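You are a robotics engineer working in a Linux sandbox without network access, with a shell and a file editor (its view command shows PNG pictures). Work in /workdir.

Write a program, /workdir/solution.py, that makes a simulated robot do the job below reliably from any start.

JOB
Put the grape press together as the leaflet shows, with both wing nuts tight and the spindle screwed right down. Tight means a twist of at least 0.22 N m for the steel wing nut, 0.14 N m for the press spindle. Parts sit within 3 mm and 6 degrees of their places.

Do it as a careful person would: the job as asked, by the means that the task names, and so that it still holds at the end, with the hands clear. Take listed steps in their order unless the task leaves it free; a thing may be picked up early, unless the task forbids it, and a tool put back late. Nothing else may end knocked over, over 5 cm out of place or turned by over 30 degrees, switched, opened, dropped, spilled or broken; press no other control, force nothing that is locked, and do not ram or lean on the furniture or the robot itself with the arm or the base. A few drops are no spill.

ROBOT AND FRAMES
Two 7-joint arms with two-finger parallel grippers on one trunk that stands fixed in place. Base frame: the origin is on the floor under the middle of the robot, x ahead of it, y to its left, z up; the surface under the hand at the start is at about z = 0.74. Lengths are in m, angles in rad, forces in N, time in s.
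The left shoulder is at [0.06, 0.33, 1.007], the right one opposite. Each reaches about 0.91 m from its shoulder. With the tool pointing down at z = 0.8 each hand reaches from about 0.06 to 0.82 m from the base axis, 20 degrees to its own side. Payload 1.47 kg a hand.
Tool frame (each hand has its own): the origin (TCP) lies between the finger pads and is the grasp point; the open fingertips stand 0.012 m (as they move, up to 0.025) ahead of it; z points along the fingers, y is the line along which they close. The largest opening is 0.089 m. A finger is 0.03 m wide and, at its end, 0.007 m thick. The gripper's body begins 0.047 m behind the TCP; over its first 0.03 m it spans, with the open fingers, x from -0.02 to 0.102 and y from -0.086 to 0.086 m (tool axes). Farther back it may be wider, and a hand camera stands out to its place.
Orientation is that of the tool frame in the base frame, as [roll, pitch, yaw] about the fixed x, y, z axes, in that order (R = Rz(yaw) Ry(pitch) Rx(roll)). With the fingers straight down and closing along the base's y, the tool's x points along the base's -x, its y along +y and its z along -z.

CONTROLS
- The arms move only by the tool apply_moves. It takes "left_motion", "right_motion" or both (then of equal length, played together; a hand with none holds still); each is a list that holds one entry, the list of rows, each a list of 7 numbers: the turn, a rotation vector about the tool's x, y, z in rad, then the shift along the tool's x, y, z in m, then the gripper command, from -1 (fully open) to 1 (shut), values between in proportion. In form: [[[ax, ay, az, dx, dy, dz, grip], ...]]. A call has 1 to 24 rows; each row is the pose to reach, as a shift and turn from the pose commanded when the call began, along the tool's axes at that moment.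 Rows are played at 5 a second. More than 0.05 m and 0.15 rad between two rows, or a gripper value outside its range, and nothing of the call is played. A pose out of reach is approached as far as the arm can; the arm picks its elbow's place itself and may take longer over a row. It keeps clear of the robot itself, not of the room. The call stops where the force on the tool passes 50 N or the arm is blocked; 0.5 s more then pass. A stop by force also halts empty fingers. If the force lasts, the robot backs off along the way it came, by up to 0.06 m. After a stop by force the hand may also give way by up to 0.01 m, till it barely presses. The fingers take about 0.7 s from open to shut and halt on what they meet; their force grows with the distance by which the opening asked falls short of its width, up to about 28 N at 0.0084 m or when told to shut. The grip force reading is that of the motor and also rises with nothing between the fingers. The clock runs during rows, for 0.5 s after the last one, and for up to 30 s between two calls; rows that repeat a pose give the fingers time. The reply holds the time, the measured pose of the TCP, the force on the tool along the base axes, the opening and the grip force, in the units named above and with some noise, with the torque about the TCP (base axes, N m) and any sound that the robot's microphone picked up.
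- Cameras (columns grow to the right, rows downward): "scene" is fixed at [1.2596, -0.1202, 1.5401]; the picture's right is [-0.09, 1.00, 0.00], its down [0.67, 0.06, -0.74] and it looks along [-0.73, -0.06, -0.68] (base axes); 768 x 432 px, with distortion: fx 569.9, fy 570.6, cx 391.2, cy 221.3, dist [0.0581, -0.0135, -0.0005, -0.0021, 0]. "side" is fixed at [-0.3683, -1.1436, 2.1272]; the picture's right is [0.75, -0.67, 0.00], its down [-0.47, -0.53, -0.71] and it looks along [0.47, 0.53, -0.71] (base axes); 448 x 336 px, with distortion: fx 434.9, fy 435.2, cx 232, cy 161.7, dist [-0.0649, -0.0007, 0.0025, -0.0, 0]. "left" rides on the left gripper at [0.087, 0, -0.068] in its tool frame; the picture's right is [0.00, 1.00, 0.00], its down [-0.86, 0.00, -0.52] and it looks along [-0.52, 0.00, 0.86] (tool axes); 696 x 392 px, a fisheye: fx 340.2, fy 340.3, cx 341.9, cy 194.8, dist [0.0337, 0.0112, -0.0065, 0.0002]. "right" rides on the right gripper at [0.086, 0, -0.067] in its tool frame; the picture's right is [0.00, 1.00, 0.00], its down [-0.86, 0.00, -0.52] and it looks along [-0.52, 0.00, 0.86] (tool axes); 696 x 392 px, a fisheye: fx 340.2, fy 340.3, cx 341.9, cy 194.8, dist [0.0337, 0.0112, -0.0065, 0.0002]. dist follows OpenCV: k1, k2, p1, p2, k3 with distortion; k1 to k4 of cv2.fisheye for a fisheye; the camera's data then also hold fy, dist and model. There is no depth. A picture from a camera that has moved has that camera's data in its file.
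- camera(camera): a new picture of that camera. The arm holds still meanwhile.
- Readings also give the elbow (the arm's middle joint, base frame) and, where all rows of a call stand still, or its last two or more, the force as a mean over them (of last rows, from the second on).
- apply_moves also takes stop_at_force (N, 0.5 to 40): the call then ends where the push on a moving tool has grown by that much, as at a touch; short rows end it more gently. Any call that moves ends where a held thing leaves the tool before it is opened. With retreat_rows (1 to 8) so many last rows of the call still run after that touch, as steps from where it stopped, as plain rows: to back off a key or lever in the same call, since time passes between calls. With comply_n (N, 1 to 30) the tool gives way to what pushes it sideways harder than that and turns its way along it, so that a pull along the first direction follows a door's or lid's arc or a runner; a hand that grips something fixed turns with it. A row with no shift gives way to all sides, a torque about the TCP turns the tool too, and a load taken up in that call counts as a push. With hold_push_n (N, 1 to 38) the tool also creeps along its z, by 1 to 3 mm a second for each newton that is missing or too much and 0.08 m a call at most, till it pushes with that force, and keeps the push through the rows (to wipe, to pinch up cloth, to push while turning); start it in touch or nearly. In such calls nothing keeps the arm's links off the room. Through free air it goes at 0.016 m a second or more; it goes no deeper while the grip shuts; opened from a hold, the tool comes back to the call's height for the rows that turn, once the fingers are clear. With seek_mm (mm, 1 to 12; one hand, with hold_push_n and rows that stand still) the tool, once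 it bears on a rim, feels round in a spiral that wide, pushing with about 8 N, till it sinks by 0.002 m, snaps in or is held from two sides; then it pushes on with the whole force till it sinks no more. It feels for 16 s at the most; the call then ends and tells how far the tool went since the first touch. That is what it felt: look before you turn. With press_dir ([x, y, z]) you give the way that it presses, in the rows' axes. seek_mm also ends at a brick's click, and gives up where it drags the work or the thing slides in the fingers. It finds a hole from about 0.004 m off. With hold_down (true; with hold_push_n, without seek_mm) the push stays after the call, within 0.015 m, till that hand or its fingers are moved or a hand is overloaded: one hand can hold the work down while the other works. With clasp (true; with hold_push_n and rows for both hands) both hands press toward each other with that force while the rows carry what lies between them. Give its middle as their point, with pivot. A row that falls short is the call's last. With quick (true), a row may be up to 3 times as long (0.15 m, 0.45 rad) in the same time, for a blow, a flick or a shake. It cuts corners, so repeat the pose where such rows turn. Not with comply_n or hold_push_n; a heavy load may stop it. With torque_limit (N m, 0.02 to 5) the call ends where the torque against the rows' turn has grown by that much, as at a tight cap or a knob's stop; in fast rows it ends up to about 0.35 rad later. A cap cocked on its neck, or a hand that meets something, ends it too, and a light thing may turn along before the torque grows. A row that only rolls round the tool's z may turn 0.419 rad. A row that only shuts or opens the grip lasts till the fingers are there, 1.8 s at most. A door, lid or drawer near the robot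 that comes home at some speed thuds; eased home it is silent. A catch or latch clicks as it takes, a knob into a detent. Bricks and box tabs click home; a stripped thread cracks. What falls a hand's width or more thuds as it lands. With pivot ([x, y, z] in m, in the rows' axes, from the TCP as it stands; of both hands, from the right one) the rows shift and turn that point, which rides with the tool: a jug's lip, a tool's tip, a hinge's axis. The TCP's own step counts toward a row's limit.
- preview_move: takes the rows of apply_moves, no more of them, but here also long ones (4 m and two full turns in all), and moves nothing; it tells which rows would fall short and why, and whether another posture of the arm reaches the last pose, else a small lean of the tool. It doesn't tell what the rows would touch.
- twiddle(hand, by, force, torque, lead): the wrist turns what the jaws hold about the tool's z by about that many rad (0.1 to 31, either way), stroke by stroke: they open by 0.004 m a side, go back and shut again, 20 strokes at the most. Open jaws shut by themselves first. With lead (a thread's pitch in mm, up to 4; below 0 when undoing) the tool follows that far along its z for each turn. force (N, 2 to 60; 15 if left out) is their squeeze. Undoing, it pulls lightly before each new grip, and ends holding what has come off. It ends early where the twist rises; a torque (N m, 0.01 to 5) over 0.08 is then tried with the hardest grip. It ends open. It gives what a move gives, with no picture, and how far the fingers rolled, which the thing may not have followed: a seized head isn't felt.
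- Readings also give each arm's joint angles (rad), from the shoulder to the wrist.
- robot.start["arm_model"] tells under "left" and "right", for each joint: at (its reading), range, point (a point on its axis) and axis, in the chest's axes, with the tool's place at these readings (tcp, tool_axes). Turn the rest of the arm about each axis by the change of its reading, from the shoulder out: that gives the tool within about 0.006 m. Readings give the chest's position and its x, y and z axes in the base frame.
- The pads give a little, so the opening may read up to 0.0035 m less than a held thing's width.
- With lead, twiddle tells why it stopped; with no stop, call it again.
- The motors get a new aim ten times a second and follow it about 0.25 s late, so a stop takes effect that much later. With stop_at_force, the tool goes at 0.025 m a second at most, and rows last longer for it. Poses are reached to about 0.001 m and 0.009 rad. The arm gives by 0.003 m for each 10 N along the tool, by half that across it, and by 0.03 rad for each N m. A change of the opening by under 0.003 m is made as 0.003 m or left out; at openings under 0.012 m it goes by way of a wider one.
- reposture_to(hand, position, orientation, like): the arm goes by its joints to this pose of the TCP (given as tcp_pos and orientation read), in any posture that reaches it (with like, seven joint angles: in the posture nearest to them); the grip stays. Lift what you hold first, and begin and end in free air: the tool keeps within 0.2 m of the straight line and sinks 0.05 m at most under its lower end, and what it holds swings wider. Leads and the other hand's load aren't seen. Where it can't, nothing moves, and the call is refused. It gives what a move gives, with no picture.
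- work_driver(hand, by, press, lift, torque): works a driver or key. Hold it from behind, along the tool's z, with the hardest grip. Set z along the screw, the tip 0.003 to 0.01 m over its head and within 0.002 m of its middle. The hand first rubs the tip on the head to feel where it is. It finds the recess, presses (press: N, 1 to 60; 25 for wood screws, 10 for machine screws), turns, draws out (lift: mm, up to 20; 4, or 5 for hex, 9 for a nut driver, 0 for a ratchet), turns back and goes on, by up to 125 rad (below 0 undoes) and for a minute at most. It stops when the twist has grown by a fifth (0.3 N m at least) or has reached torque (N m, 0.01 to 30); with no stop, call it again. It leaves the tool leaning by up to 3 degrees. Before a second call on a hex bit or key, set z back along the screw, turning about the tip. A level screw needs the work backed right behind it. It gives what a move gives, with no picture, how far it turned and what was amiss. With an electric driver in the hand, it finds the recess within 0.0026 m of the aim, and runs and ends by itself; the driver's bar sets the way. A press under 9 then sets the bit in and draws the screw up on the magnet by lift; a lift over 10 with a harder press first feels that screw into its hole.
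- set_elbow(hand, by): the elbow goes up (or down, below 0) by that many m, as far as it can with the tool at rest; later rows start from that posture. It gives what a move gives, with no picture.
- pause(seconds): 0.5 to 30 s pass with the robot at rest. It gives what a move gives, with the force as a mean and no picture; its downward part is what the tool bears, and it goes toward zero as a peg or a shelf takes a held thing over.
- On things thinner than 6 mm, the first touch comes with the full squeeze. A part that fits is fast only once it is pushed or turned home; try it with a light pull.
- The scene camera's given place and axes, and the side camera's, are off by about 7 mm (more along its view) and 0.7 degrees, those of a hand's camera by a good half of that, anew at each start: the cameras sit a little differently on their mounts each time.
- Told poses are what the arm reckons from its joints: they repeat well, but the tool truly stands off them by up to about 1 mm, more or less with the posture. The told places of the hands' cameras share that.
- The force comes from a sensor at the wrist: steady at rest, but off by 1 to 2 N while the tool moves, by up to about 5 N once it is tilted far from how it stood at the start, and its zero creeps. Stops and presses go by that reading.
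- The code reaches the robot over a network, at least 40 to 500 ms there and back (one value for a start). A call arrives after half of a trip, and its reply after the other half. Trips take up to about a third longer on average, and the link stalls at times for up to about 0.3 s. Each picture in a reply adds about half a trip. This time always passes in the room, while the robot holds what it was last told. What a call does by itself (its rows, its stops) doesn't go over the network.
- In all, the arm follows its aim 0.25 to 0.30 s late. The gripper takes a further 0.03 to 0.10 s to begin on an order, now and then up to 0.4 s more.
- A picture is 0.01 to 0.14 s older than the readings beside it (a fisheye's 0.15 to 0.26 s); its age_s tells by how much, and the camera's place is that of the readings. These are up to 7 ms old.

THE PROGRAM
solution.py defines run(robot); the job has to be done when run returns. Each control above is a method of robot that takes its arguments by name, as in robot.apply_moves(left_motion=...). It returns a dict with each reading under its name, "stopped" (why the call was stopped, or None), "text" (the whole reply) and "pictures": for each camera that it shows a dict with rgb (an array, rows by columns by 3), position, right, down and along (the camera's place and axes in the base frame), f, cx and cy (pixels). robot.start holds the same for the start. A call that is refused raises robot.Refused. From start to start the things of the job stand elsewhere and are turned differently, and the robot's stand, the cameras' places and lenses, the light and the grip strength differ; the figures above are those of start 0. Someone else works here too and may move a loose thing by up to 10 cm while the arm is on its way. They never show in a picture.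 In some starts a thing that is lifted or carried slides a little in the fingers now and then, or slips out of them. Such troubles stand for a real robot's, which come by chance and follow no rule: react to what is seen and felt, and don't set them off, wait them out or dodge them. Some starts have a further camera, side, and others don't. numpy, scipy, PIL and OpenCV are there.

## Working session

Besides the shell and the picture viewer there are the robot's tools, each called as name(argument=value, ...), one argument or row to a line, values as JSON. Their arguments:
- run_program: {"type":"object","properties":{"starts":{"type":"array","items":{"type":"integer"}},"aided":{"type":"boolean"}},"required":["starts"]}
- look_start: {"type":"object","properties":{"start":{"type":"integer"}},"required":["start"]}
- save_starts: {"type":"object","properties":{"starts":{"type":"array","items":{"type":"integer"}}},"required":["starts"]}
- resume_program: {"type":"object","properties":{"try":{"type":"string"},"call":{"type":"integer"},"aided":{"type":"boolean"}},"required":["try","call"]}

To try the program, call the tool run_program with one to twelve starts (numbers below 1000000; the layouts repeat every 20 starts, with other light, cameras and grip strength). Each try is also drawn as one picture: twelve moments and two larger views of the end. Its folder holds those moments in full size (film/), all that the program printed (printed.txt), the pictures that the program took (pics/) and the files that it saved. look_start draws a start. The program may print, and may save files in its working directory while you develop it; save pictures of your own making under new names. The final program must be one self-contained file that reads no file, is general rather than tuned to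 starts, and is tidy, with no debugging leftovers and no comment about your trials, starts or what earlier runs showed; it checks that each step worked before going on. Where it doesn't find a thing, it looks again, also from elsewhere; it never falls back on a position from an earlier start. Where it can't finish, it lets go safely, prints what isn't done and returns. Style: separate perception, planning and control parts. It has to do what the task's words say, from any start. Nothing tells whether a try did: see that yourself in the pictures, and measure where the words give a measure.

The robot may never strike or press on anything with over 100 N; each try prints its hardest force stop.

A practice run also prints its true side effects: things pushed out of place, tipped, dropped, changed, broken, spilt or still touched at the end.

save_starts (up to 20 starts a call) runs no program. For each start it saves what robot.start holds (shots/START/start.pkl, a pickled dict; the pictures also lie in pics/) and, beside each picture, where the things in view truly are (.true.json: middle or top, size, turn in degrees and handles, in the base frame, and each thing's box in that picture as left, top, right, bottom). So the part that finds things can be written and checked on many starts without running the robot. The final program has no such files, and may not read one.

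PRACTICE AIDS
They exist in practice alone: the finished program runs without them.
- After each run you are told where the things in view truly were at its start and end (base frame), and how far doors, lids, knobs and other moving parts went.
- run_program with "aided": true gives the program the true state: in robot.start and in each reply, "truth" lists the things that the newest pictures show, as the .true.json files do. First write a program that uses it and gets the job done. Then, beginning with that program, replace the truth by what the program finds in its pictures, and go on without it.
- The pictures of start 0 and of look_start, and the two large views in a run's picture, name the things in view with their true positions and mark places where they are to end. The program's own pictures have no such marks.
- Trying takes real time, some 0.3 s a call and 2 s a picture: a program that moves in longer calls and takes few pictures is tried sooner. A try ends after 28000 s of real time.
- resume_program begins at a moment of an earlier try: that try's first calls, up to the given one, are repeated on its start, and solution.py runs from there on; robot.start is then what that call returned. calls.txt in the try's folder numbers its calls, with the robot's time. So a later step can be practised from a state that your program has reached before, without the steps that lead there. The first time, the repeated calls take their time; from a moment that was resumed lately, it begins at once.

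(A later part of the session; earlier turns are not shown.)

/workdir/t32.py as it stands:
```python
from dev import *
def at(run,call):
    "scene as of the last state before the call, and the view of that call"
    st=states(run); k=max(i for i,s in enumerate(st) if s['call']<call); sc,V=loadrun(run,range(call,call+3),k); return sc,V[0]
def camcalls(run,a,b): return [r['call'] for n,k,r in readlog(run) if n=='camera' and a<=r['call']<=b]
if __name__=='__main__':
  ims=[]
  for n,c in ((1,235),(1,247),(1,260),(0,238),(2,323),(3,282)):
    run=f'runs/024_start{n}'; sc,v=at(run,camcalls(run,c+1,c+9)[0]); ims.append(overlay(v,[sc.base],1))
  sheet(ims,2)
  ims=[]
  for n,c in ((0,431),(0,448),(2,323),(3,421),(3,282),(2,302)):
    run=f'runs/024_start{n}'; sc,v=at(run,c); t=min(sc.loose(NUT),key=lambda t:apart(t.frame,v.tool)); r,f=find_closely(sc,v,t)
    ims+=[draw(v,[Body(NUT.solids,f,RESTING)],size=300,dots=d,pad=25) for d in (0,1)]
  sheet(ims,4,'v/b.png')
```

```bash
cd /workdir; cat src/p3c_scene.py src/p3d_finder.py
```

```text
# ======================================================================================================================
# Perception: what is where
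# ======================================================================================================================

class Thing:
    """A thing of some kind, and its pose. A fitted one is in the press."""

    def __init__(self, kind, frame):
        self.kind, self.frame = kind, frame
        self.fitted, self.seen_close = False, False

    @property
    def middle(self):
        return carry(self.frame, self.kind.middle)


class Scene:
    """The things on the table, as far as they are known."""

    def __init__(self, things=()):
        self.things = list(things)
        self.ground = np.zeros((0, 2), np.float32)

    def without(self, *things):
        return Scene(thing for thing in self.things if thing not in things)

    def of(self, kind):
        return [thing for thing in self.things if thing.kind is kind]

    def loose(self, kind):
        return [thing for thing in self.of(kind) if not thing.fitted]

    @property
    def base(self):
        return self.of(BASE)[0]

    def riders(self, carrier):
        """What goes along when a thing is moved: the base's fitted parts, or the staves in a rack's slots."""
        if carrier.kind is RACK:
            slots = np.array([carry(carrier.frame @ slot, STAVE.middle) for slot in SLOTS])
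            return [stave for stave in self.loose(STAVE) if np.linalg.norm(slots - stave.middle, axis=1).min() < 0.008]
        return [thing for thing in self.things if thing.fitted and carrier.kind is BASE]

    def move(self, carrier, frame):
        for rider in self.riders(carrier):
            rider.frame = frame @ inverse(carrier.frame) @ rider.frame
        carrier.frame = frame

    def note_ground(self):
        """The table reaches at least as far as the things that stand on it."""
        points = np.concatenate([carry(thing.frame, thing.kind.skin[::20]) for thing in self.things])
        self.ground = cv2.convexHull(points[points[:, 2] < TABLE + 0.02, :2].astype(np.float32))

    def on_ground(self, point, margin):
        return cv2.pointPolygonTest(self.ground, (float(point[0]), float(point[1])), True) > margin

    def overlap(self, kind, frame, without=None):
        """How deep a thing in this pose would stand in the table or a known thing, and what share of it would be in such things."""
        points, middle = carry(frame, few(kind.skin, 300)), carry(frame, kind.middle)
        depths, deepest = np.full(len(points), -1.0), -lowest_point(kind, frame)
        for thing in self.things:
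            if thing is not without and np.linalg.norm(thing.middle - middle) < thing.kind.radius + kind.radius:
                own, other = carry(inverse(thing.frame), points), carry(inverse(frame) @ thing.frame, few(thing.kind.skin, 300))
                depths = np.max([depths] + [-solid.distance(own) for solid in thing.kind.solids], 0)
                deepest = max(deepest, *(-solid.distance(other).min() for solid in kind.solids))
        return max(deepest, depths.max()), np.mean(depths > 0.001)

    def clashes(self, kind, frame, without=None):
        depth, share = self.overlap(kind, frame, without)
        return depth > 0.0055 or share > 0.2

    def bears(self, kind, frame):
        """Whether there is something right under a thing in this pose."""
        (depth, share), (lower_depth, lower_share) = (self.overlap(kind, shift(z=-drop) @ frame) for drop in (0, 0.006))
        return lower_depth > max(depth, 0) + 0.001 or lower_share > share + 0.02

    def screens(self, hidden, eyes):
        """The solids of the other things that may hide a thing from one of the eyes."""
        solids = []
        for thing in self.things:
            for eye in eyes if thing is not hidden else ():
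                sight = hidden.middle - eye
                share = np.clip((thing.middle - eye) @ sight / (sight @ sight), 0, 1)
                if np.linalg.norm(thing.middle - eye - share * sight) < thing.kind.radius + hidden.kind.radius:
                    solids += placed(thing.kind.solids, thing.frame)
                    break
        return solids

    def refine(self, things, views, doubt, reaches=(4, 3, 2, 1.5, 1), mounts=()):
        """For each thing: its pose as the views show it, and the share of its outline that they bear out.

        doubt tells how far it may be off, along and about level and upright axes.
        """
        levels = [pose(thing.middle) for thing in things]
        bodies = [Body(placed(thing.kind.solids, inverse(level) @ thing.frame), level, doubt, screens=self.screens(thing, [view.eye for view in views]))
                  for thing, level in zip(things, levels)]
        fit(list(itertools.product(bodies, views)), reaches, mounts)
        return [(body.frame @ inverse(level) @ thing.frame, body.support) for thing, level, body in zip(things, levels, bodies)]


RESTING = (0.005, 0.005, 0, 0, 0, 0.1)          # how a pose may be off: shifts and turns about level and upright axes
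TUMBLED = (0.005, 0.005, 0.005, 0.15, 0.15, 0.15)
SURE, LIKELY, FAINT = 0.5, 0.34, 0.25           # ratings of a pose
LOW = 0.03                                      # a thing that leans on another mostly reaches down this far
WORKPLACE = np.array([(0.24, -0.74), (0.9, 0.6)])


def ranked(rated):
    return sorted(rated, key=lambda entry: -entry[0])


def best(rated):
    """The first in rank of some (rating, pose)."""
    return max(rated, key=lambda entry: entry[0], default=(0.0, np.eye(4)))


def likeliest(kind, at_rest, tumbled):
    """The best of some rated poses. A tumbled one that is hardly apart from one at rest speaks for that one."""
    def settled(frame):
        return next((rest for _, rest in at_rest if kind.distance(frame, rest) < 0.008 and kind.shiny), frame)

    return best(at_rest + [(rating, settled(frame)) for rating, frame in tumbled])


def around(point, reach):
    return point[:2] + np.array([[-reach], [reach]])


def level_grid(area, step, height):
    """Points that part an area, given by two corners, into squares no wider than step; and half a square's width."""
    counts = np.ceil((area[1] - area[0]) / step - 1e-6).astype(int)
    widths = (area[1] - area[0]) / counts
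    return np.array([(*(area[0] + widths * (np.array(index) + 0.5)), height) for index in np.ndindex(*counts)]), widths.max() / 2


class Finder:
    """Searches some views for things that are not yet in the scene."""

    def __init__(self, scene, views):
        self.scene = scene
        self.clues = [Clues(view, scene.things) for view in views]

    def enter(self, things):
        self.scene.things += things
        for entry in self.clues:
            entry.explain(things)

    def propose(self, kind, area, cell, rotations, count, rises=(0.0, 0.0)):
        """The likeliest poses in an area, at different places, neither inside known things nor up in the air."""
        found, kept = [], []
        centres, half = level_grid(area, 42 * cell, TABLE)
        for centre in centres:
            clues = best_clues(self.clues, level_grid(around(centre, half), half / 2, TABLE + 0.02 + np.mean(rises))[0], 6)
            found += match(kind, clues, centre, half, cell, rotations, rises) if clues else []
        for _, frame in ranked(found)[:300]:
            if len(kept) < count and all(np.abs(carry(frame, kind.bounds) - carry(other, kind.bounds)).max() > 5 * cell for other in kept):
                kept += [frame] if self.scene.overlap(kind, frame)[0] > -2 * cell and not self.scene.clashes(kind, frame) else []
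        return kept

    def rate(self, kind, frame):
        """How well the views bear a pose out: about 0.5 or more for a true one that they show."""
        rates = np.array([entry.rate(kind, frame) for entry in best_clues(self.clues, carry(frame, kind.core), 6)] + [(0, 0, 0)])
        if not rates[:, 0].any():
            return 0.0
        edges, hue = np.average(rates[:, 1:], 0, rates[:, 0])
        return float(edges * min(1.0, 0.4 + hue))

    def settle(self, kind, frame, clues, doubt):
        frame = self.scene.refine([Thing(kind, frame)], [entry.view for entry in clues], doubt, (4, 3, 2, 1.5))[0][0]
        return 0.0 if self.scene.clashes(kind, frame) else self.rate(kind, frame), frame

    def polish(self, kind, frame, cell, doubt):
        """The best pose close to a rough one, and its rating."""
        clues, middle = best_clues(self.clues, carry(frame, kind.core), 6), carry(frame, kind.middle)
        if not clues:
            return 0.0, frame
        if kind.symmetry > 4 and abs(frame[2, 2]) > 0.99:
            doubt = (*doubt[:5], 0)
        step, rise = min(cell / kind.radius, 0.15), middle[2] - carry(resting(kind, frame[:3, :3]), kind.middle)[2]
        turns = itertools.product(*[(-step, 0, step) if spread else (0,) for spread in doubt[3:]])
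        rises = np.maximum((rise - 2 * cell, rise + 2 * cell), 0) if doubt[2] else (rise, rise)
        frame = best(match(kind, clues, middle, 4 * cell, cell / 2, [turned(np.array(by)) @ frame[:3, :3] for by in turns], rises))[1]
        return self.settle(kind, frame, clues, doubt)

    def at_rest(self, kind, area, count=4, rotations=None):
        """Rated poses on the table, the best first."""
        cell = min(0.0025 + 0.02 * kind.radius, 0.006)
        frames = self.propose(kind, area, cell, rotations or kind.resting_turns(min(1.6 * cell / kind.radius, 0.3)), count)
        return ranked(self.polish(kind, frame, cell, RESTING) for frame in frames)

    def tumbled(self, kind, area, count, rises=(0.0, LOW)):
        """Rated poses of any sort, between two heights over the table, the best first."""
        cell = 0.003 + 0.03 * kind.radius
        frames = self.propose(kind, area, cell, kind.all_turns(2.5 * cell), count, rises)
        return ranked(self.polish(kind, frame, cell, TUMBLED) for frame in frames)

    def on_axis(self, kind, frame, low, high, any_turn):
        """The rated pose of an upright thing that stands between low and high over frame, perhaps turned about its axis."""
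        clues, height = best_clues(self.clues, carry(frame, kind.core), 6), frame[2, 3] - TABLE
        if not clues:
            return 0.0, frame
        rotations = kind.resting_turns(0.08, [UPRIGHT]) if any_turn else [turned(Z * yaw_of(frame))]
        frame = best(match(kind, clues, frame[:3, 3], 0, 0.0012, rotations, (height + low, height + high)))[1]
        return self.settle(kind, frame, clues, (0.0005, 0.0005, 0.002, 0.005, 0.005, 0.05))

    def anywhere(self, kind, area, enough=SURE):
        """The best rated pose in an area: at rest on the table, or else leaning on something close to such a pose."""
        rated = self.at_rest(kind, area)
        doubtful = rated[:2] if kind.grips and (kind.shiny or best(rated)[0] < enough) else []
        return likeliest(kind, rated, [entry for _, frame in doubtful
                                       for entry in self.tumbled(kind, around(carry(frame, kind.middle), 0.035), 3)])


# ======================================================================================================================
# Perception: the whole table, the cameras' mounts, and things that have moved
# ======================================================================================================================

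INVENTORY = (FULL_RACK, FULL_RACK, HOOP, PLATE, YOKE, STAND, LEAFLET, COLLAR, COLLAR, SPINDLE, NUT, NUT)


def align_mounts(clues, frame):
    """Sets the mounts so that all views agree on the base. Gives its pose."""
    marks, seen = few(BASE.skin, 12), []
    for entry in clues:
        points = carry(frame, BASE.core)
        if entry.sees(points, entry.view.project(points)).mean() > 0.7:
            turns = [turned(Z * yaw) @ frame[:3, :3] for yaw in (-0.04, 0, 0.04)]
            own = best(match(BASE, [entry], carry(frame, BASE.middle), 0.02, 0.002, turns, (-0.016, 0.016)))[1]
            seen.append((entry.view, entry.view.project(carry(own, marks))))
    mounts = list(dict.fromkeys(view.mount for view, _ in seen))

    def adopt(values):
        for mount, error in zip(mounts, values[3:].reshape(-1, 6)):
            mount.error = error * mount.doubt
        return shift(*values[:2] / 100) @ frame @ turn(Z, values[2] / 10)

    def misses(values):
        points = carry(adopt(values), marks)
        return np.concatenate([(view.project(points) - pixels).ravel() / 3 for view, pixels in seen] + [values[3:]])

    return adopt(least_squares(misses, np.zeros(3 + 6 * len(mounts)), loss="soft_l1").x) if seen else frame


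def calibrate(scene, views):
    """Fits the mounts and the large parts to the views, all at once."""
    things = [thing for thing in scene.things if thing.kind in (BASE, HOOP, PLATE, YOKE)]
    mounts = list(dict.fromkeys(view.mount for view in views))
    for thing, (frame, _) in zip(things, scene.refine(things, views, RESTING, (4, 3, 2, 1.5, 1, 1), mounts)):
        thing.frame = frame


def calibrate_each(scene, views):
    """Fits each mount anew to its own views alone, so that neither arm's errors bend the other's."""
    for mount in dict.fromkeys(view.mount for view in views):
        own = [view for view in views if view.mount is mount]
        scene.base.frame = align_mounts([Clues(view) for view in own], scene.base.frame)
        calibrate(scene, own)


def find_base(scene, views):
    """Finds the base in views whose mounts are not yet known, and the mounts by it. Tells whether it did."""
    finder = Finder(scene, views)
    for frame in finder.propose(BASE, WORKPLACE, 0.006, BASE.resting_turns(0.08), 3):
        frame = align_mounts(finder.clues, frame)
        spout = level_grid(around(-0.108 * X, 0.008), 0.004, 0.03)[0]
        frame = max((frame, frame @ turn(Z, math.pi)),
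                    key=lambda side: sum(entry.sample(carry(side, spout), 1)[:, BINS + RED].mean() for entry in finder.clues))
        trial = Scene([Thing(BASE, frame)])
        calibrate(trial, views)
        if finder.rate(BASE, trial.base.frame) > LIKELY:
            scene.things += trial.things
            return True
    return False


def take_stock(scene, views, kinds):
    """Adds things of these kinds to the scene. Gives the kinds that the views do not show."""
    finder, missing = Finder(scene, views), []
    for kind in kinds:
        if kind is LEAFLET:
            behind = scene.base.frame[:2, 3] + np.array([(0.2, -0.3), (0.45, 0.3)])
            rating, frame = best(finder.at_rest(kind, behind, 6, [turned(Z * yaw) for yaw in np.arange(-0.7, 0.7, 0.035)]))
        else:
            rating, frame = finder.anywhere(kind, WORKPLACE, LIKELY)
        note("  stock", kind.name, "%.2f" % rating, frame[:3, 3], "%.2f" % yaw_of(frame), frame[2, :3])
        if rating < (0.6 if kind is LEAFLET else 1) * LIKELY:
            missing.append(kind)
        elif kind is FULL_RACK:
            finder.enter([Thing(RACK, frame)] + [Thing(STAVE, frame @ slot) for slot in SLOTS])
        else:
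            finder.enter([Thing(kind, frame)])
    scene.note_ground()
    return missing


def follow_carriers(scene, views, point, carriers):
    """Finds those of the carriers that are near a point anew, each as one piece with what it carries."""
    for carrier in carriers:
        if np.linalg.norm((carrier.middle - point)[:2]) < carrier.kind.radius + 0.02:
            parts = [carrier, *scene.riders(carrier)]
            whole = Kind("whole", [solid for part in parts for solid in placed(part.kind.solids, inverse(carrier.frame) @ part.frame)],
                         carrier.kind.hue)
            finder = Finder(scene.without(*parts), views)
            rating, frame = finder.polish(whole, carrier.frame, 0.003, RESTING)
            if rating < LIKELY:
                turns = [turned(Z * yaw) @ carrier.frame[:3, :3] for yaw in np.arange(-0.8, 0.81, 0.05)]
                rating, frame = best([(rating, frame)] + finder.at_rest(whole, around(carrier.middle, 0.11), 3, turns))
            note("  carrier", carrier.kind.name, "%.2f" % rating, 1000 * (frame - carrier.frame)[:3, 3])
            if rating > FAINT:
                scene.move(carrier, frame)


def find_closely(scene, view, thing):
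    """The rated pose of a thing that should be about where it was.

    A stave in a rack is placed by the whole rack. A shiny thing misleads a single view, so its pose is only rated.
    """
    in_rack = any(thing in scene.riders(rack) for rack in scene.of(RACK))
    follow_carriers(scene, [view], thing.middle, scene.of(RACK) if in_rack else [])
    finder, pivot = Finder(scene.without(thing), [view]), pose(thing.middle)
    if in_rack or thing.kind.shiny:
        return finder.rate(thing.kind, thing.frame), thing.frame
    yaws = (0, -0.35, 0.35) if thing.kind.symmetry < 4 and thing.kind.girth < 0.03 else (0,)
    return best(finder.polish(thing.kind, pivot @ turn(Z, yaw) @ inverse(pivot) @ thing.frame, 0.002, RESTING) for yaw in yaws)


def find_near(scene, views, thing):
    """The best rated pose of a thing that was last at its pose in the scene, and may have been moved or dropped."""
    kind, finder = thing.kind, Finder(scene.without(thing), views)
    slots = [rack.frame @ slot for rack in scene.of(RACK) for slot in SLOTS if kind is STAVE]
    slots = [slot for slot in slots if apart(slot, thing.frame) < 0.125 and not finder.scene.clashes(kind, slot)]
    rated = finder.at_rest(kind, around(thing.middle, 0.125)) + [(finder.rate(kind, slot), slot) for slot in slots]
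    if best(rated)[0] >= SURE and not kind.shiny:
        return best(rated)
    area, height = around(thing.middle, 0.09), min(lowest_point(kind, thing.frame), 0.17)
    starts = [thing.frame, *slots] + [frame for _, frame in ranked(rated)[:2]]
    tumbled = finder.tumbled(kind, area, 8) + [finder.polish(kind, frame, 0.004, TUMBLED) for frame in starts]
    if height > LOW and best(tumbled)[0] < SURE:
        tumbled += finder.tumbled(kind, area, 6, (LOW, height))
    return likeliest(kind, rated, [(rating * (1 if finder.scene.bears(kind, frame) else 0.75), frame) for rating, frame in tumbled])


def find_lost(scene, views, kind):
    """Poses at which a lost thing may be, the likeliest first. The table's far parts count less: their edges mislead."""
    rated = [(rating * (1 if scene.on_ground(carry(frame, kind.middle), -0.06) else 0.7), frame)
             for rating, frame in Finder(scene, views).at_rest(kind, WORKPLACE, 6)]
    return [frame for rating, frame in ranked(rated)[:3] if rating > 0.8 * FAINT]


def rim_share(view, layer, solids):
    """What share of the solids' rim lies where a layer of the view is set."""
    points, _, inward = visible_edges(solids, view.eye, 0.001, view.screens)
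    return float(np.mean(view.read(layer, view.project(points + 0.002 * inward)[None]) > 0.5)) if len(points) else 0.0


def find_in_hand(view, kind, held):
    """A held thing's pose in the tool's frame. It may have slid or swung between the pads since it was at held.

    Where the outline of a wooden thing is red inside, it has caught on the edges of the base behind it.
    """
    down, pads = unit(-view.tool[2, :3] * (1, 0, 1)), shift(z=0.018)
    slides = [down * slide + held[:3, 2] * (1, 0, 1) * along
              for along in ((0, -0.003, 0.003) if kind.shiny else (0,)) for slide in (0, 0.003, 0.006)]
    red, rated = hues_of(view.tone)[RED], []
    for slide, swing in itertools.product(slides, (0, -0.05, 0.05, -0.12, 0.12, -0.2, 0.2)):
        start = pose(slide) @ pads @ turn(Y, swing)
        body = Body(placed(kind.solids, inverse(pads) @ held), start, (0.0003, 0.00002, 0.0005, 0.001, 0.008, 0.01), in_hand=True, step=0.001)
        fit([(body, view)], (5, 3, 2, 1.5))
        frame = body.frame @ inverse(pads) @ held
        stray = max(rim_share(view, red, placed(kind.solids, view.tool @ frame)) - 0.025, 0) if kind.hue == WARM else 0
        rated.append((body.support - 3 * stray - 0.03 * bool(slide.any() or swing) - 0.2 * abs(swing), frame))
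        if rated[0][0] > 0.9 and not stray:
            break
    return best(rated)
```

```bash
cd /workdir; cat devtail.py fault.py; ls runs | tail -30; cat t62.py; cat t63.py
```

```text
# ---- dev only ----
import pickle as _pickle, time as _time, base64 as _b64, zlib as _zlib
np.set_printoptions(precision=3, suppress=True, linewidth=160)
STATE = None
_log = open('notes.txt', 'w')
def note(*w): print(*w, file=_log); _log.flush()
class Logged:
    def __init__(s, robot):
        s.r = robot; s.Refused = robot.Refused; s.start = dict(robot.start); s.f = open('log.pkl', 'wb'); s.n = 0; s.t0 = _time.time()
        if STATE:
            s.n = STATE['call']
            for k, v in STATE['start'].items(): s.start.setdefault(k, v)
        s.dump('start', {}, s.start)
    def dump(s, name, kw, rep):
        rep = dict(rep)
        rep['pictures'] = {c: {k: v for k, v in p.items() if k != 'rgb'} for c, p in rep.get('pictures', {}).items()}
        rep['real'] = _time.time() - s.t0; rep['call'] = s.n
        _pickle.dump((name, kw, rep), s.f); s.f.flush()
    def __getattr__(s, name):
        def call(**kw):
            s.n += 1
            try: rep = getattr(s.r, name)(**kw)
            except s.Refused as e:
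                s.dump(name, kw, {'refused': str(e)}); note('REFUSED', name, e); raise
            s.dump(name, kw, rep)
            odd = {k: v for k, v in rep.items() if k not in s.start and not any(w in k for w in ('joints allow', 'mean force', 'stops so far', 'taken', 'truth', 'every row', 'stopped in'))}
            if odd or rep.get('stopped'): note('  [%d] %s %s %s' % (s.n, name, (rep.get('stopped') or '')[:70], odd or ''))
            return rep
        return call
_KINDS = {k.name: k for k in list(globals().values()) if isinstance(k, Kind)}
_states = open('states.pkl', 'wb')
def _plain(x):
    if isinstance(x, np.ndarray): return ('nd', x.tolist())
    if isinstance(x, (list, tuple)): return [_plain(v) for v in x]
    if isinstance(x, dict): return {k: _plain(v) for k, v in x.items()}
    return x.item() if isinstance(x, np.generic) else x
def _unplain(x):
    if isinstance(x, tuple): return np.array(x[1])
    if isinstance(x, list): return [_unplain(v) for v in x]
    if isinstance(x, dict): return {k: _unplain(v) for k, v in x.items()}
    return x
def snapshot(job):
    h = job.hands; r = h.arms[0].robot; T = h.scene.things
    _pickle.dump(_plain(dict(call=r.n, start={k: v for k, v in r.start.items() if k != 'pictures' and k != 'truth'}, ground=h.scene.ground,
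        things=[(t.kind.name, t.frame, t.fitted) for t in T], close=[t.seen_close for t in T], busy=h.arm.side, failures=h.planner.spent,
        seats=[[T.index(s.thing) if s.thing in T else -1, s.tight, s.done, s.height, s.started] for st in job.steps for s in st],
        arms=[dict(error=a.mount.error, pairs=a.pairs, bias=a.bias, asked=a.asked_opening, aim=a.aim) for a in h.arms])), _states); _states.flush()
def restore(job):
    h = job.hands; S = _unplain(STATE); h.scene.things = []; h.scene.ground = S['ground'].astype(np.float32); h.planner.spent = S['failures']
    for (n, f, done), c in zip(S['things'], S['close']): t = Thing(_KINDS[n], f); t.fitted = done; t.seen_close = c; h.scene.things.append(t)
    for s, (i, s.tight, s.done, s.height, s.started) in zip([s for st in job.steps for s in st], S['seats']): s.thing = h.scene.things[i] if i >= 0 else None
    for a, d in zip(h.arms, S['arms']):
        a.mount.error, a.pairs, a.bias, a.asked_opening, a.aim = d['error'], d['pairs'], d['bias'], d['asked'], d['aim']; a.tool = pose(a.bias) @ a.reading
        if a.side == S['busy']: h.arm = a
    for a in h.arms:
        if np.linalg.norm((a.aim - a.tool)[:3, 3]) > 0.004: print('DIVERGED', a.side, (a.aim - a.tool)[:3, 3]); a.aim = a.tool
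import atexit as _atexit, resource as _res
_finish = Job.finish
def _finish_noted(self):
    _finish(self); u = _res.getrusage(_res.RUSAGE_SELF); note('END cpu %.0f s, rss %.0f MB' % (u.ru_utime + u.ru_stime, u.ru_maxrss / 1024))
Job.finish = _finish_noted
# dev only: the fingers open by chance, to practise the recoveries
_rng = np.random.default_rng()
CHANCE = {'plate': .5, 'stave': .12, 'hoop': .45, 'collar': .33, 'yoke': .45, 'wing nut': .2, 'spindle': .25}
ATTEMPTS = 14
_take, _move, _travel = Hands.take, Hands.move, Hands.travel
def _drop(self, poses):
    self.doom = None; arm = self.arm; self.dropped[self.load.kind.name] = self.dropped.get(self.load.kind.name, 0) + 1
    arm.asked_opening = self.grip.width + 0.012; arm.play(poses)
    note('DROP', self.load.kind.name, 'at', (arm.tool @ self.load.frame)[:3, 3], 'call', arm.robot.n)
    arm.set_opening(0.0)
    raise Trouble("the %s slipped out of the fingers" % self.unload().kind.name)
def take(self, move):
    self.dropped = getattr(self, 'dropped', {}); self.doom = None; name = move.thing.kind.name
    _take(self, move)
    if _rng.random() < CHANCE[name] and self.dropped.get(name, 0) < 2:
        if _rng.random() < 0.35: _drop(self, [self.arm.aim] * 2)
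        self.doom = _rng.random()
def move(self, poses, **options):
    poses = list(poses)
    if self.load and getattr(self, 'doom', None) is not None and len(poses) > 3:
        k = int(self.doom * (len(poses) - 3))
        if k and not _move(self, poses[:k]): return False
        _drop(self, poses[k:k + 2])
    return _move(self, poses, **options)
Hands.take, Hands.move = take, move
def assemble(self):
    for step in self.steps:
        for _ in step:
            seat = self.planner.hardest([seat for seat in step if not seat.done])
            try: self.fill(seat)
            except Trouble as trouble:
                note('GAVE UP', trouble, 'call', self.hands.arm.robot.n); print('GAVE UP', trouble)
                if seat.kind in (YOKE,): return
                seat.done = True; self.hands.free()
                if self.thing in self.scene.things: self.thing.fitted = True
Job.assemble = assemble
027_start17
027_start2
028_start100
028_start101
028_start102
028_start103
028_start104
028_start105
028_start106
028_start107
029_start121
029_start127
029_start128
029_start129
029_start130
029_start131
029_start136
029_start137
030_start21
030_start22
030_start29
030_start33
030_start34
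030_start35
031_start43
031_start45
031_start48
031_start52
031_start56
031_start58
from t32 import *
ims=[]
for run,c in (('runs/031_start48',174),('runs/031_start58',236)):
    cs=camcalls(run,c,c+9)[:3]
    for k in cs:
        sc,v=at(run,k); p=v.project(sc.base.middle); x,y=p.astype(int)
        ims.append(Image.fromarray(br(v.rgb)).crop((x-170,y-150,x+170,y+150)).resize((442,390),Image.BICUBIC))
sheet(ims,3)
from t48 import *
for run,call in (('031_start48',183),('031_start58',245)):
    sc,P,seat=planner_at('runs/'+run,call-2); t=min(sc.loose(STAVE),key=lambda t:apart(t.frame,sc.base.frame)); print(t.middle,t.frame[2,:3],len([x for x in sc.of(STAVE) if x.fitted]))
    t0=time.time(); print('uncovered',len(P.uncovered([t])),'takes',len(P.takes(t)),'next',P.next_move([t],seat)); m=P.pluck([t],P.arms); print('pluck',m and (m.cost,m.grip.width),time.time()-t0)
    d=P.drag([t]); print('drag',d and (d.way,d.cost))
    F=sorted([x for x in sc.of(STAVE) if x.fitted],key=lambda x:np.linalg.norm(x.middle-t.middle))
    for k,x in enumerate(F):
        sc.things.remove(x); t0=time.time(); m=P.pluck([t],P.arms); print(' without',k+1,'takes',len(P.takes(t)),'pluck',m and (round(m.cost,1),round(m.grip.width,3)),'%.0fs'%(time.time()-t0))
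```

```bash
cd /workdir; grep -n -A45 "take yoke" runs/029_start121/notes.txt | head -110 | cut -c1-200
```

```text
263:  take yoke right grip 0 cost 0.2 rating 0.75 moved [0.29  0.042 0.   ] t 1298.1 j3 0.4 call 500
264-    pinch gap 0.0000 width 0.0339 [-0.8   0.67  0.79]
265-DROP yoke at [ 0.474 -0.02   0.768] call 504
266-TROUBLE the yoke slipped out of the fingers call 505
267-  located yoke 0.66 [ 0.474 -0.021  0.74 ] up [0. 0. 1.] was [ 0.474 -0.02   0.768] t 1327.3
268:  take yoke right grip 0 cost 0.2 rating 0.74 moved [0.058 0.372 0.   ] t 1333.1 j3 0.3 call 516
269-    pinch gap 0.0004 width 0.0346 [-0.09  0.35  0.63]
270-    in hand 0.88 [ 0.203  0.008 -0.694] [-0.    -0.015  0.006]
271-    base 0.81 [ 0.193 -0.105  0.242]
272-  [522] apply_moves stopped in row 11 (right hand): the force on the tool changed by as mu 
273-    lowered gap 0.0224 [-0.6  0.8 -3.6]
274-  [523] apply_moves  {'the right tool went since the first touch': [-0.0029, 0.001, -0.0002]}
275-  [524] apply_moves stopped in row 4 (right hand): the force on the tool changed by as muc 
276-    sought gap 0.0220 [-0.1 -1.9 -3.8]
277-  [526] apply_moves stopped in row 4 (right hand): the held thing left the tool; the comma 
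278-TROUBLE the yoke slipped out of the fingers call 526
279-  carrier base 0.41 [-0.97  -0.488 -0.   ]
280-  located yoke 0.57 [ 0.67  -0.101  0.9  ] up [ 0.168 -0.043  0.985] was [ 0.674 -0.098  0.942] t 1388.0
281-    seated? 0.26 [0.571 0.957 2.292] [-0.001  0.009  0.011]
282:  take yoke right grip 0 cost 0.3 rating 0.66 moved [ 0.256  0.35  -0.   ] t 1421.7 j3 0.3 call 537
283-    pinch gap -0.0001 width 0.0346 [0.29 0.54 0.41]
284-  [541] apply_moves stopped in row 1 (right hand): the held thing left the tool; the comma 
285-TROUBLE the yoke slipped out of the fingers call 541
286-  carrier base 0.43 [-0.022 -0.149 -0.   ]
287-  located yoke 0.58 [ 0.671 -0.101  0.9  ] up [ 0.166 -0.03   0.986] was [ 0.671 -0.101  0.942] t 1449.1
288-    seated? 0.27 [0.204 0.619 3.6  ] [ 0.005 -0.001  0.009]
289:  take yoke right grip 0 cost 0.3 rating 0.68 moved [ 0.303  0.309 -0.   ] t 1482.8 j3 0.3 call 552
290-    pinch gap -0.0006 width 0.0346 [-0.33  0.47 -0.01]
291-  [556] apply_moves stopped in row 2 (right hand): the held thing left the tool; the comma 
292-TROUBLE the yoke slipped out of the fingers call 556
293-  carrier base 0.43 [-0.401 -0.148 -0.   ]
294-  located yoke 0.59 [ 0.67  -0.101  0.9  ] up [ 0.165 -0.031  0.986] was [ 0.671 -0.1    0.953] t 1510.1
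295-    seated? 0.27 [0.674 0.786 4.138] [ 0.003 -0.003  0.009]
296:  take yoke right grip 0 cost 0.3 rating 0.69 moved [ 0.231  0.343 -0.   ] t 1543.8 j3 0.3 call 567
297-    pinch gap -0.0005 width 0.0346 [-1.28  0.84  0.1 ]
298-  [571] apply_moves stopped in row 3 (right hand): the held thing left the tool; the comma 
299-TROUBLE the yoke slipped out of the fingers call 571
300-  carrier base 0.40 [-0.264 -0.378 -0.   ]
301-  located yoke 0.58 [ 0.668 -0.101  0.9  ] up [ 0.165 -0.04   0.986] was [ 0.672 -0.1    0.953] t 1572.1
302-    seated? 0.23 [-0.159 -0.444  4.87 ] [-0.012 -0.014 -0.004]
303:  take yoke right grip 0 cost 0.3 rating 0.68 moved [ 0.178  0.114 -0.   ] t 1605.8 j3 0.3 call 582
304-    pinch gap 0.0003 width 0.0346 [-0.81  0.77 -0.18]
305-  [586] apply_moves stopped in row 1 (right hand): the held thing left the tool; the comma 
306-TROUBLE the yoke slipped out of the fingers call 586
307-  carrier base 0.41 [-0.108 -0.344 -0.   ]
308-  located yoke 0.59 [ 0.668 -0.102  0.9  ] up [ 0.166 -0.04   0.985] was [ 0.669 -0.1    0.946] t 1633.5
309-    seated? 0.23 [ 0.671 -0.279  5.306] [-0.012 -0.015 -0.004]
310:  take yoke right grip 0 cost 0.3 rating 0.67 moved [ 0.32  -0.054 -0.   ] t 1667.2 j3 0.3 call 597
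311-    pinch gap -0.0006 width 0.0346 [-0.08  0.4   0.04]
312-  [601] apply_moves stopped in row 1 (right hand): the held thing left the tool; the comma 
313-TROUBLE the yoke slipped out of the fingers call 601
314-  carrier base 0.41 [-0.202 -0.342 -0.   ]
315-  located yoke 0.58 [ 0.667 -0.102  0.9  ] up [ 0.165 -0.026  0.986] was [ 0.669 -0.101  0.953] t 1695.0
316-    seated? 0.24 [-0.286 -0.356  4.113] [-0.01  -0.008 -0.005]
317-GAVE UP the yoke could not be fitted call 610
318-END cpu 632 s, rss 661 MB
```

```bash
cd /workdir; for d in runs/03[01]_* runs/028_* runs/029_*; do echo "== $d"; grep -A7 "take yoke" $d/notes.txt | grep -E "in hand|base|lowered|sought|seated|TROUBLE" | cut -c1-150 | head -8; done 2>/dev/null | head -150
```

```text
== runs/030_start21
    in hand 0.86 [-1.511 -0.01   1.072] [-0.    -0.002  0.003]
    base 0.77 [ 0.449 -0.634  0.163]
    lowered gap 0.0004 [-0.3 -1.1 -4.9]
    seated? 0.58 [ 0.028 -0.458 -0.429] [-0.002  0.01   0.004]
== runs/030_start22
    in hand 0.83 [-0.332  0.086  5.038] [ 0.001  0.021 -0.   ]
    base 0.78 [-0.214 -0.194  0.058]
    lowered gap -0.0001 [-1.  -0.3 -4.6]
    seated? 0.62 [-0.939 -0.995 -1.295] [-0.002  0.012 -0.001]
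== runs/030_start29
    in hand 0.79 [-0.161  0.057  1.413] [ 0.001  0.04  -0.001]
    base 0.74 [-0.485  0.863 -0.544]
    lowered gap 0.0004 [ 0.6 -0.1 -3.5]
    seated? 0.62 [-0.808  0.164  0.113] [-0.    -0.    -0.005]
== runs/030_start33
    in hand 0.83 [-0.544 -0.07   1.796] [-0.001  0.019  0.001]
    base 0.79 [ 0.016  0.788 -0.252]
    lowered gap 0.0003 [-0.4  1.3 -5.3]
    seated? 0.66 [-0.194 -0.17  -0.679] [-0.003 -0.004 -0.003]
== runs/030_start34
TROUBLE the yoke slipped out of the fingers call 269 
    in hand 0.86 [0.116 0.021 1.048] [ 0.     0.03  -0.002]
    base 0.79 [-0.08   0.081  0.087]
    lowered gap 0.0005 [ 0.5 -0.5 -4.4]
    seated? 0.60 [ 0.288 -0.285 -0.001] [0.001 0.003 0.   ]
== runs/030_start35
    in hand 0.78 [-0.804  0.027  6.308] [ 0.    -0.053  0.   ]
    base 0.75 [ 0.332 -0.107  0.294]
    lowered gap 0.0004 [ 0.7  0.3 -5.3]
    seated? 0.64 [-0.698 -0.883 -0.892] [-0.     0.014  0.001]
== runs/031_start43
    in hand 0.84 [-0.424  0.07   1.217] [0.001 0.03  0.004]
    base 0.80 [-0.08  -0.107 -0.016]
    lowered gap -0.0002 [ 0.7 -0.8 -5.6]
    seated? 0.66 [ 0.219 -0.417 -1.151] [ 0.001  0.009 -0.003]
== runs/031_start45
    in hand 0.93 [-0.374 -0.002  0.439] [-0.     0.021 -0.001]
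    base 0.80 [ 0.185  0.003 -0.342]
    lowered gap 0.0009 [ 0.6  0.1 -4.6]
    seated? 0.63 [0.825 0.326 0.487] [ 0.001 -0.002  0.003]
== runs/031_start48
    in hand 0.80 [-1.177 -0.024  0.267] [-0.    -0.018  0.002]
    base 0.78 [-1.261  0.589 -0.191]
    lowered gap 0.0014 [ 0.7  0.2 -1.7]
    seated? 0.64 [ 0.525  0.063 -1.619] [-0.003 -0.008  0.001]
== runs/031_start52
    in hand 0.80 [-0.708 -0.041  1.508] [-0.001  0.025 -0.004]
    base 0.84 [ 0.013 -0.331 -0.074]
    lowered gap -0.0001 [ 1.  -0.1 -4.8]
    seated? 0.68 [ 0.119  0.323 -1.378] [-0.003 -0.007 -0.004]
== runs/031_start56
    in hand 0.84 [-0.042  0.005  0.148] [ 0.     0.026 -0.004]
    base 0.79 [ 0.404 -0.384 -0.377]
    lowered gap 0.0008 [ 0.   0.2 -4. ]
    seated? 0.58 [-0.773 -0.45  -2.241] [-0.001  0.009 -0.002]
== runs/031_start58
    in hand 0.73 [ 0.785 -0.031 -1.566] [-0.    -0.011 -0.007]
    base 0.69 [ 1.007 -0.948 -0.084]
    lowered gap 0.0161 [ 0.7  0.4 -5. ]
    seated? 0.62 [ 0.205 -1.1   -1.021] [-0.002 -0.004  0.007]
== runs/028_start100
    in hand 0.84 [-0.444  0.022  1.224] [-0.     0.019  0.001]
    base 0.77 [0.145 0.333 0.093]
    lowered gap 0.0007 [ 0.5  0.1 -5.3]
    seated? 0.63 [-0.014  0.074 -0.176] [0.    0.004 0.003]
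== runs/028_start101
    in hand 0.85 [0.434 0.013 0.811] [0.    0.031 0.001]
    base 0.77 [ 0.07  -0.3    0.112]
    lowered gap 0.0002 [ 0.4  0.6 -5. ]
    seated? 0.64 [ 0.377 -0.575 -0.275] [-0.002  0.006  0.003]
== runs/028_start102
    in hand 0.85 [-0.122 -0.006  1.078] [-0.     0.025 -0.001]
    base 0.77 [ 0.256 -0.301 -0.135]
    lowered gap 0.0010 [ 0.7  0.3 -3.2]
    seated? 0.61 [0.526 0.199 0.779] [0.002 0.004 0.002]
== runs/028_start103
    in hand 0.86 [-0.568 -0.002 -0.434] [ 0.    -0.012  0.006]
    base 0.82 [ 0.128  0.02  -0.331]
    lowered gap 0.0023 [ 0.   0.2 -4.8]
    seated? 0.72 [-0.024 -0.279  0.099] [ 0.001 -0.     0.007]
== runs/028_start104
    in hand 0.89 [-0.524 -0.057  1.122] [-0.001  0.028  0.001]
    base 0.84 [-0.138  0.18  -0.212]
    lowered gap 0.0003 [ 0.7  0.4 -4.3]
    seated? 0.64 [-0.11   0.206 -0.637] [ 0.002  0.001 -0.003]
== runs/028_start105
    in hand 0.74 [-0.376 -0.025  5.422] [-0.     0.014  0.001]
    base 0.81 [0.052 0.19  0.008]
    lowered gap -0.0003 [ 0.2  0.7 -5.6]
    seated? 0.67 [ 0.181 -0.831 -0.033] [0.002 0.004 0.004]
== runs/028_start106
    in hand 0.90 [-0.572  0.028  0.713] [0.    0.021 0.002]
    base 0.81 [-1.593 -0.346 -0.303]
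    lowered gap -0.0001 [-1.  -0.2 -3.9]
    seated? 0.62 [-0.582  0.015 -0.782] [-0.002 -0.001  0.001]
== runs/028_start107
== runs/029_start121
TROUBLE the yoke slipped out of the fingers call 505
    in hand 0.88 [ 0.203  0.008 -0.694] [-0.    -0.015  0.006]
    base 0.81 [ 0.193 -0.105  0.242]
    lowered gap 0.0224 [-0.6  0.8 -3.6]
TROUBLE the yoke slipped out of the fingers call 541
  carrier base 0.43 [-0.022 -0.149 -0.   ]
    seated? 0.27 [0.204 0.619 3.6  ] [ 0.005 -0.001  0.009]
TROUBLE the yoke slipped out of the fingers call 556
== runs/029_start127
TROUBLE the yoke slipped out of the fingers call 623
  carrier base 0.30 [ 1.047 -0.795  0.   ]
    seated? 0.06 [ 0.359 -0.504 35.539] [-0.006  0.002 -0.006]
    in hand 0.82 [ 0.636  0.025 -0.76 ] [ 0.     0.001 -0.   ]
    base 0.77 [-1.19   0.476 -0.205]
    lowered gap 0.0022 [ 0.2 -0.1 -1.4]
    seated? 0.61 [ 0.413 -0.654  1.064] [0.002 0.006 0.001]
== runs/029_start128
TROUBLE the yoke slipped out of the fingers call 709
    in hand 0.85 [-1.124 -0.029  2.387] [-0.     0.017 -0.006]
    base 0.62 [ 0.261  1.045 -0.249]
  carrier base 0.24 [ 0.403  0.86  -0.   ]
    in hand 0.83 [-2.097 -0.067  5.82 ] [-0.001  0.005 -0.003]
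    base 0.62 [ 0.592  1.28  -0.401]
== runs/029_start129
== runs/029_start130
    in hand 0.75 [ 0.545 -0.001  1.234] [-0.     0.07  -0.008]
    base 0.80 [ 0.026  0.162 -0.342]
    lowered gap 0.0191 [ 0.1  0.  -5. ]
== runs/029_start131
    in hand 0.89 [-0.954  0.011  1.703] [-0.     0.003  0.003]
    base 0.79 [ 0.275 -0.117 -0.161]
    lowered gap -0.0002 [ 0.3 -0.7 -5.7]
    seated? 0.62 [ 0.699 -0.547  0.126] [0.002 0.    0.004]
== runs/029_start136
TROUBLE the yoke slipped out of the fingers call 357
  carrier base 0.37 [ 0.176 -0.043  0.   ]
    seated? 0.04 [-0.196 -0.1   10.004] [ 0.    -0.002  0.01 ]
TROUBLE the yoke slipped out of the fingers call 374
  carrier base 0.37 [ 0.077 -0.093  0.   ]
    seated? 0.04 [-0.203 -0.452 37.408] [-0.001 -0.012  0.002]
    in hand 0.85 [0.191 0.052 0.895] [0.001 0.019 0.001]
    base 0.76 [ 0.032  0.197 -0.05 ]
== runs/029_start137
TROUBLE the yoke slipped out of the fingers call 347
  carrier base 0.43 [-0.184  0.345 -0.   ]
    in hand 0.90 [-1.773  0.012  1.845] [ 0.    -0.002  0.   ]
    base 0.83 [-0.643  0.158 -0.399]
    lowered gap 0.0007 [ 0.7  1.2 -4.6]
    seated? 0.68 [-0.086 -0.142 -1.885] [-0.002 -0.005 -0.008]
```

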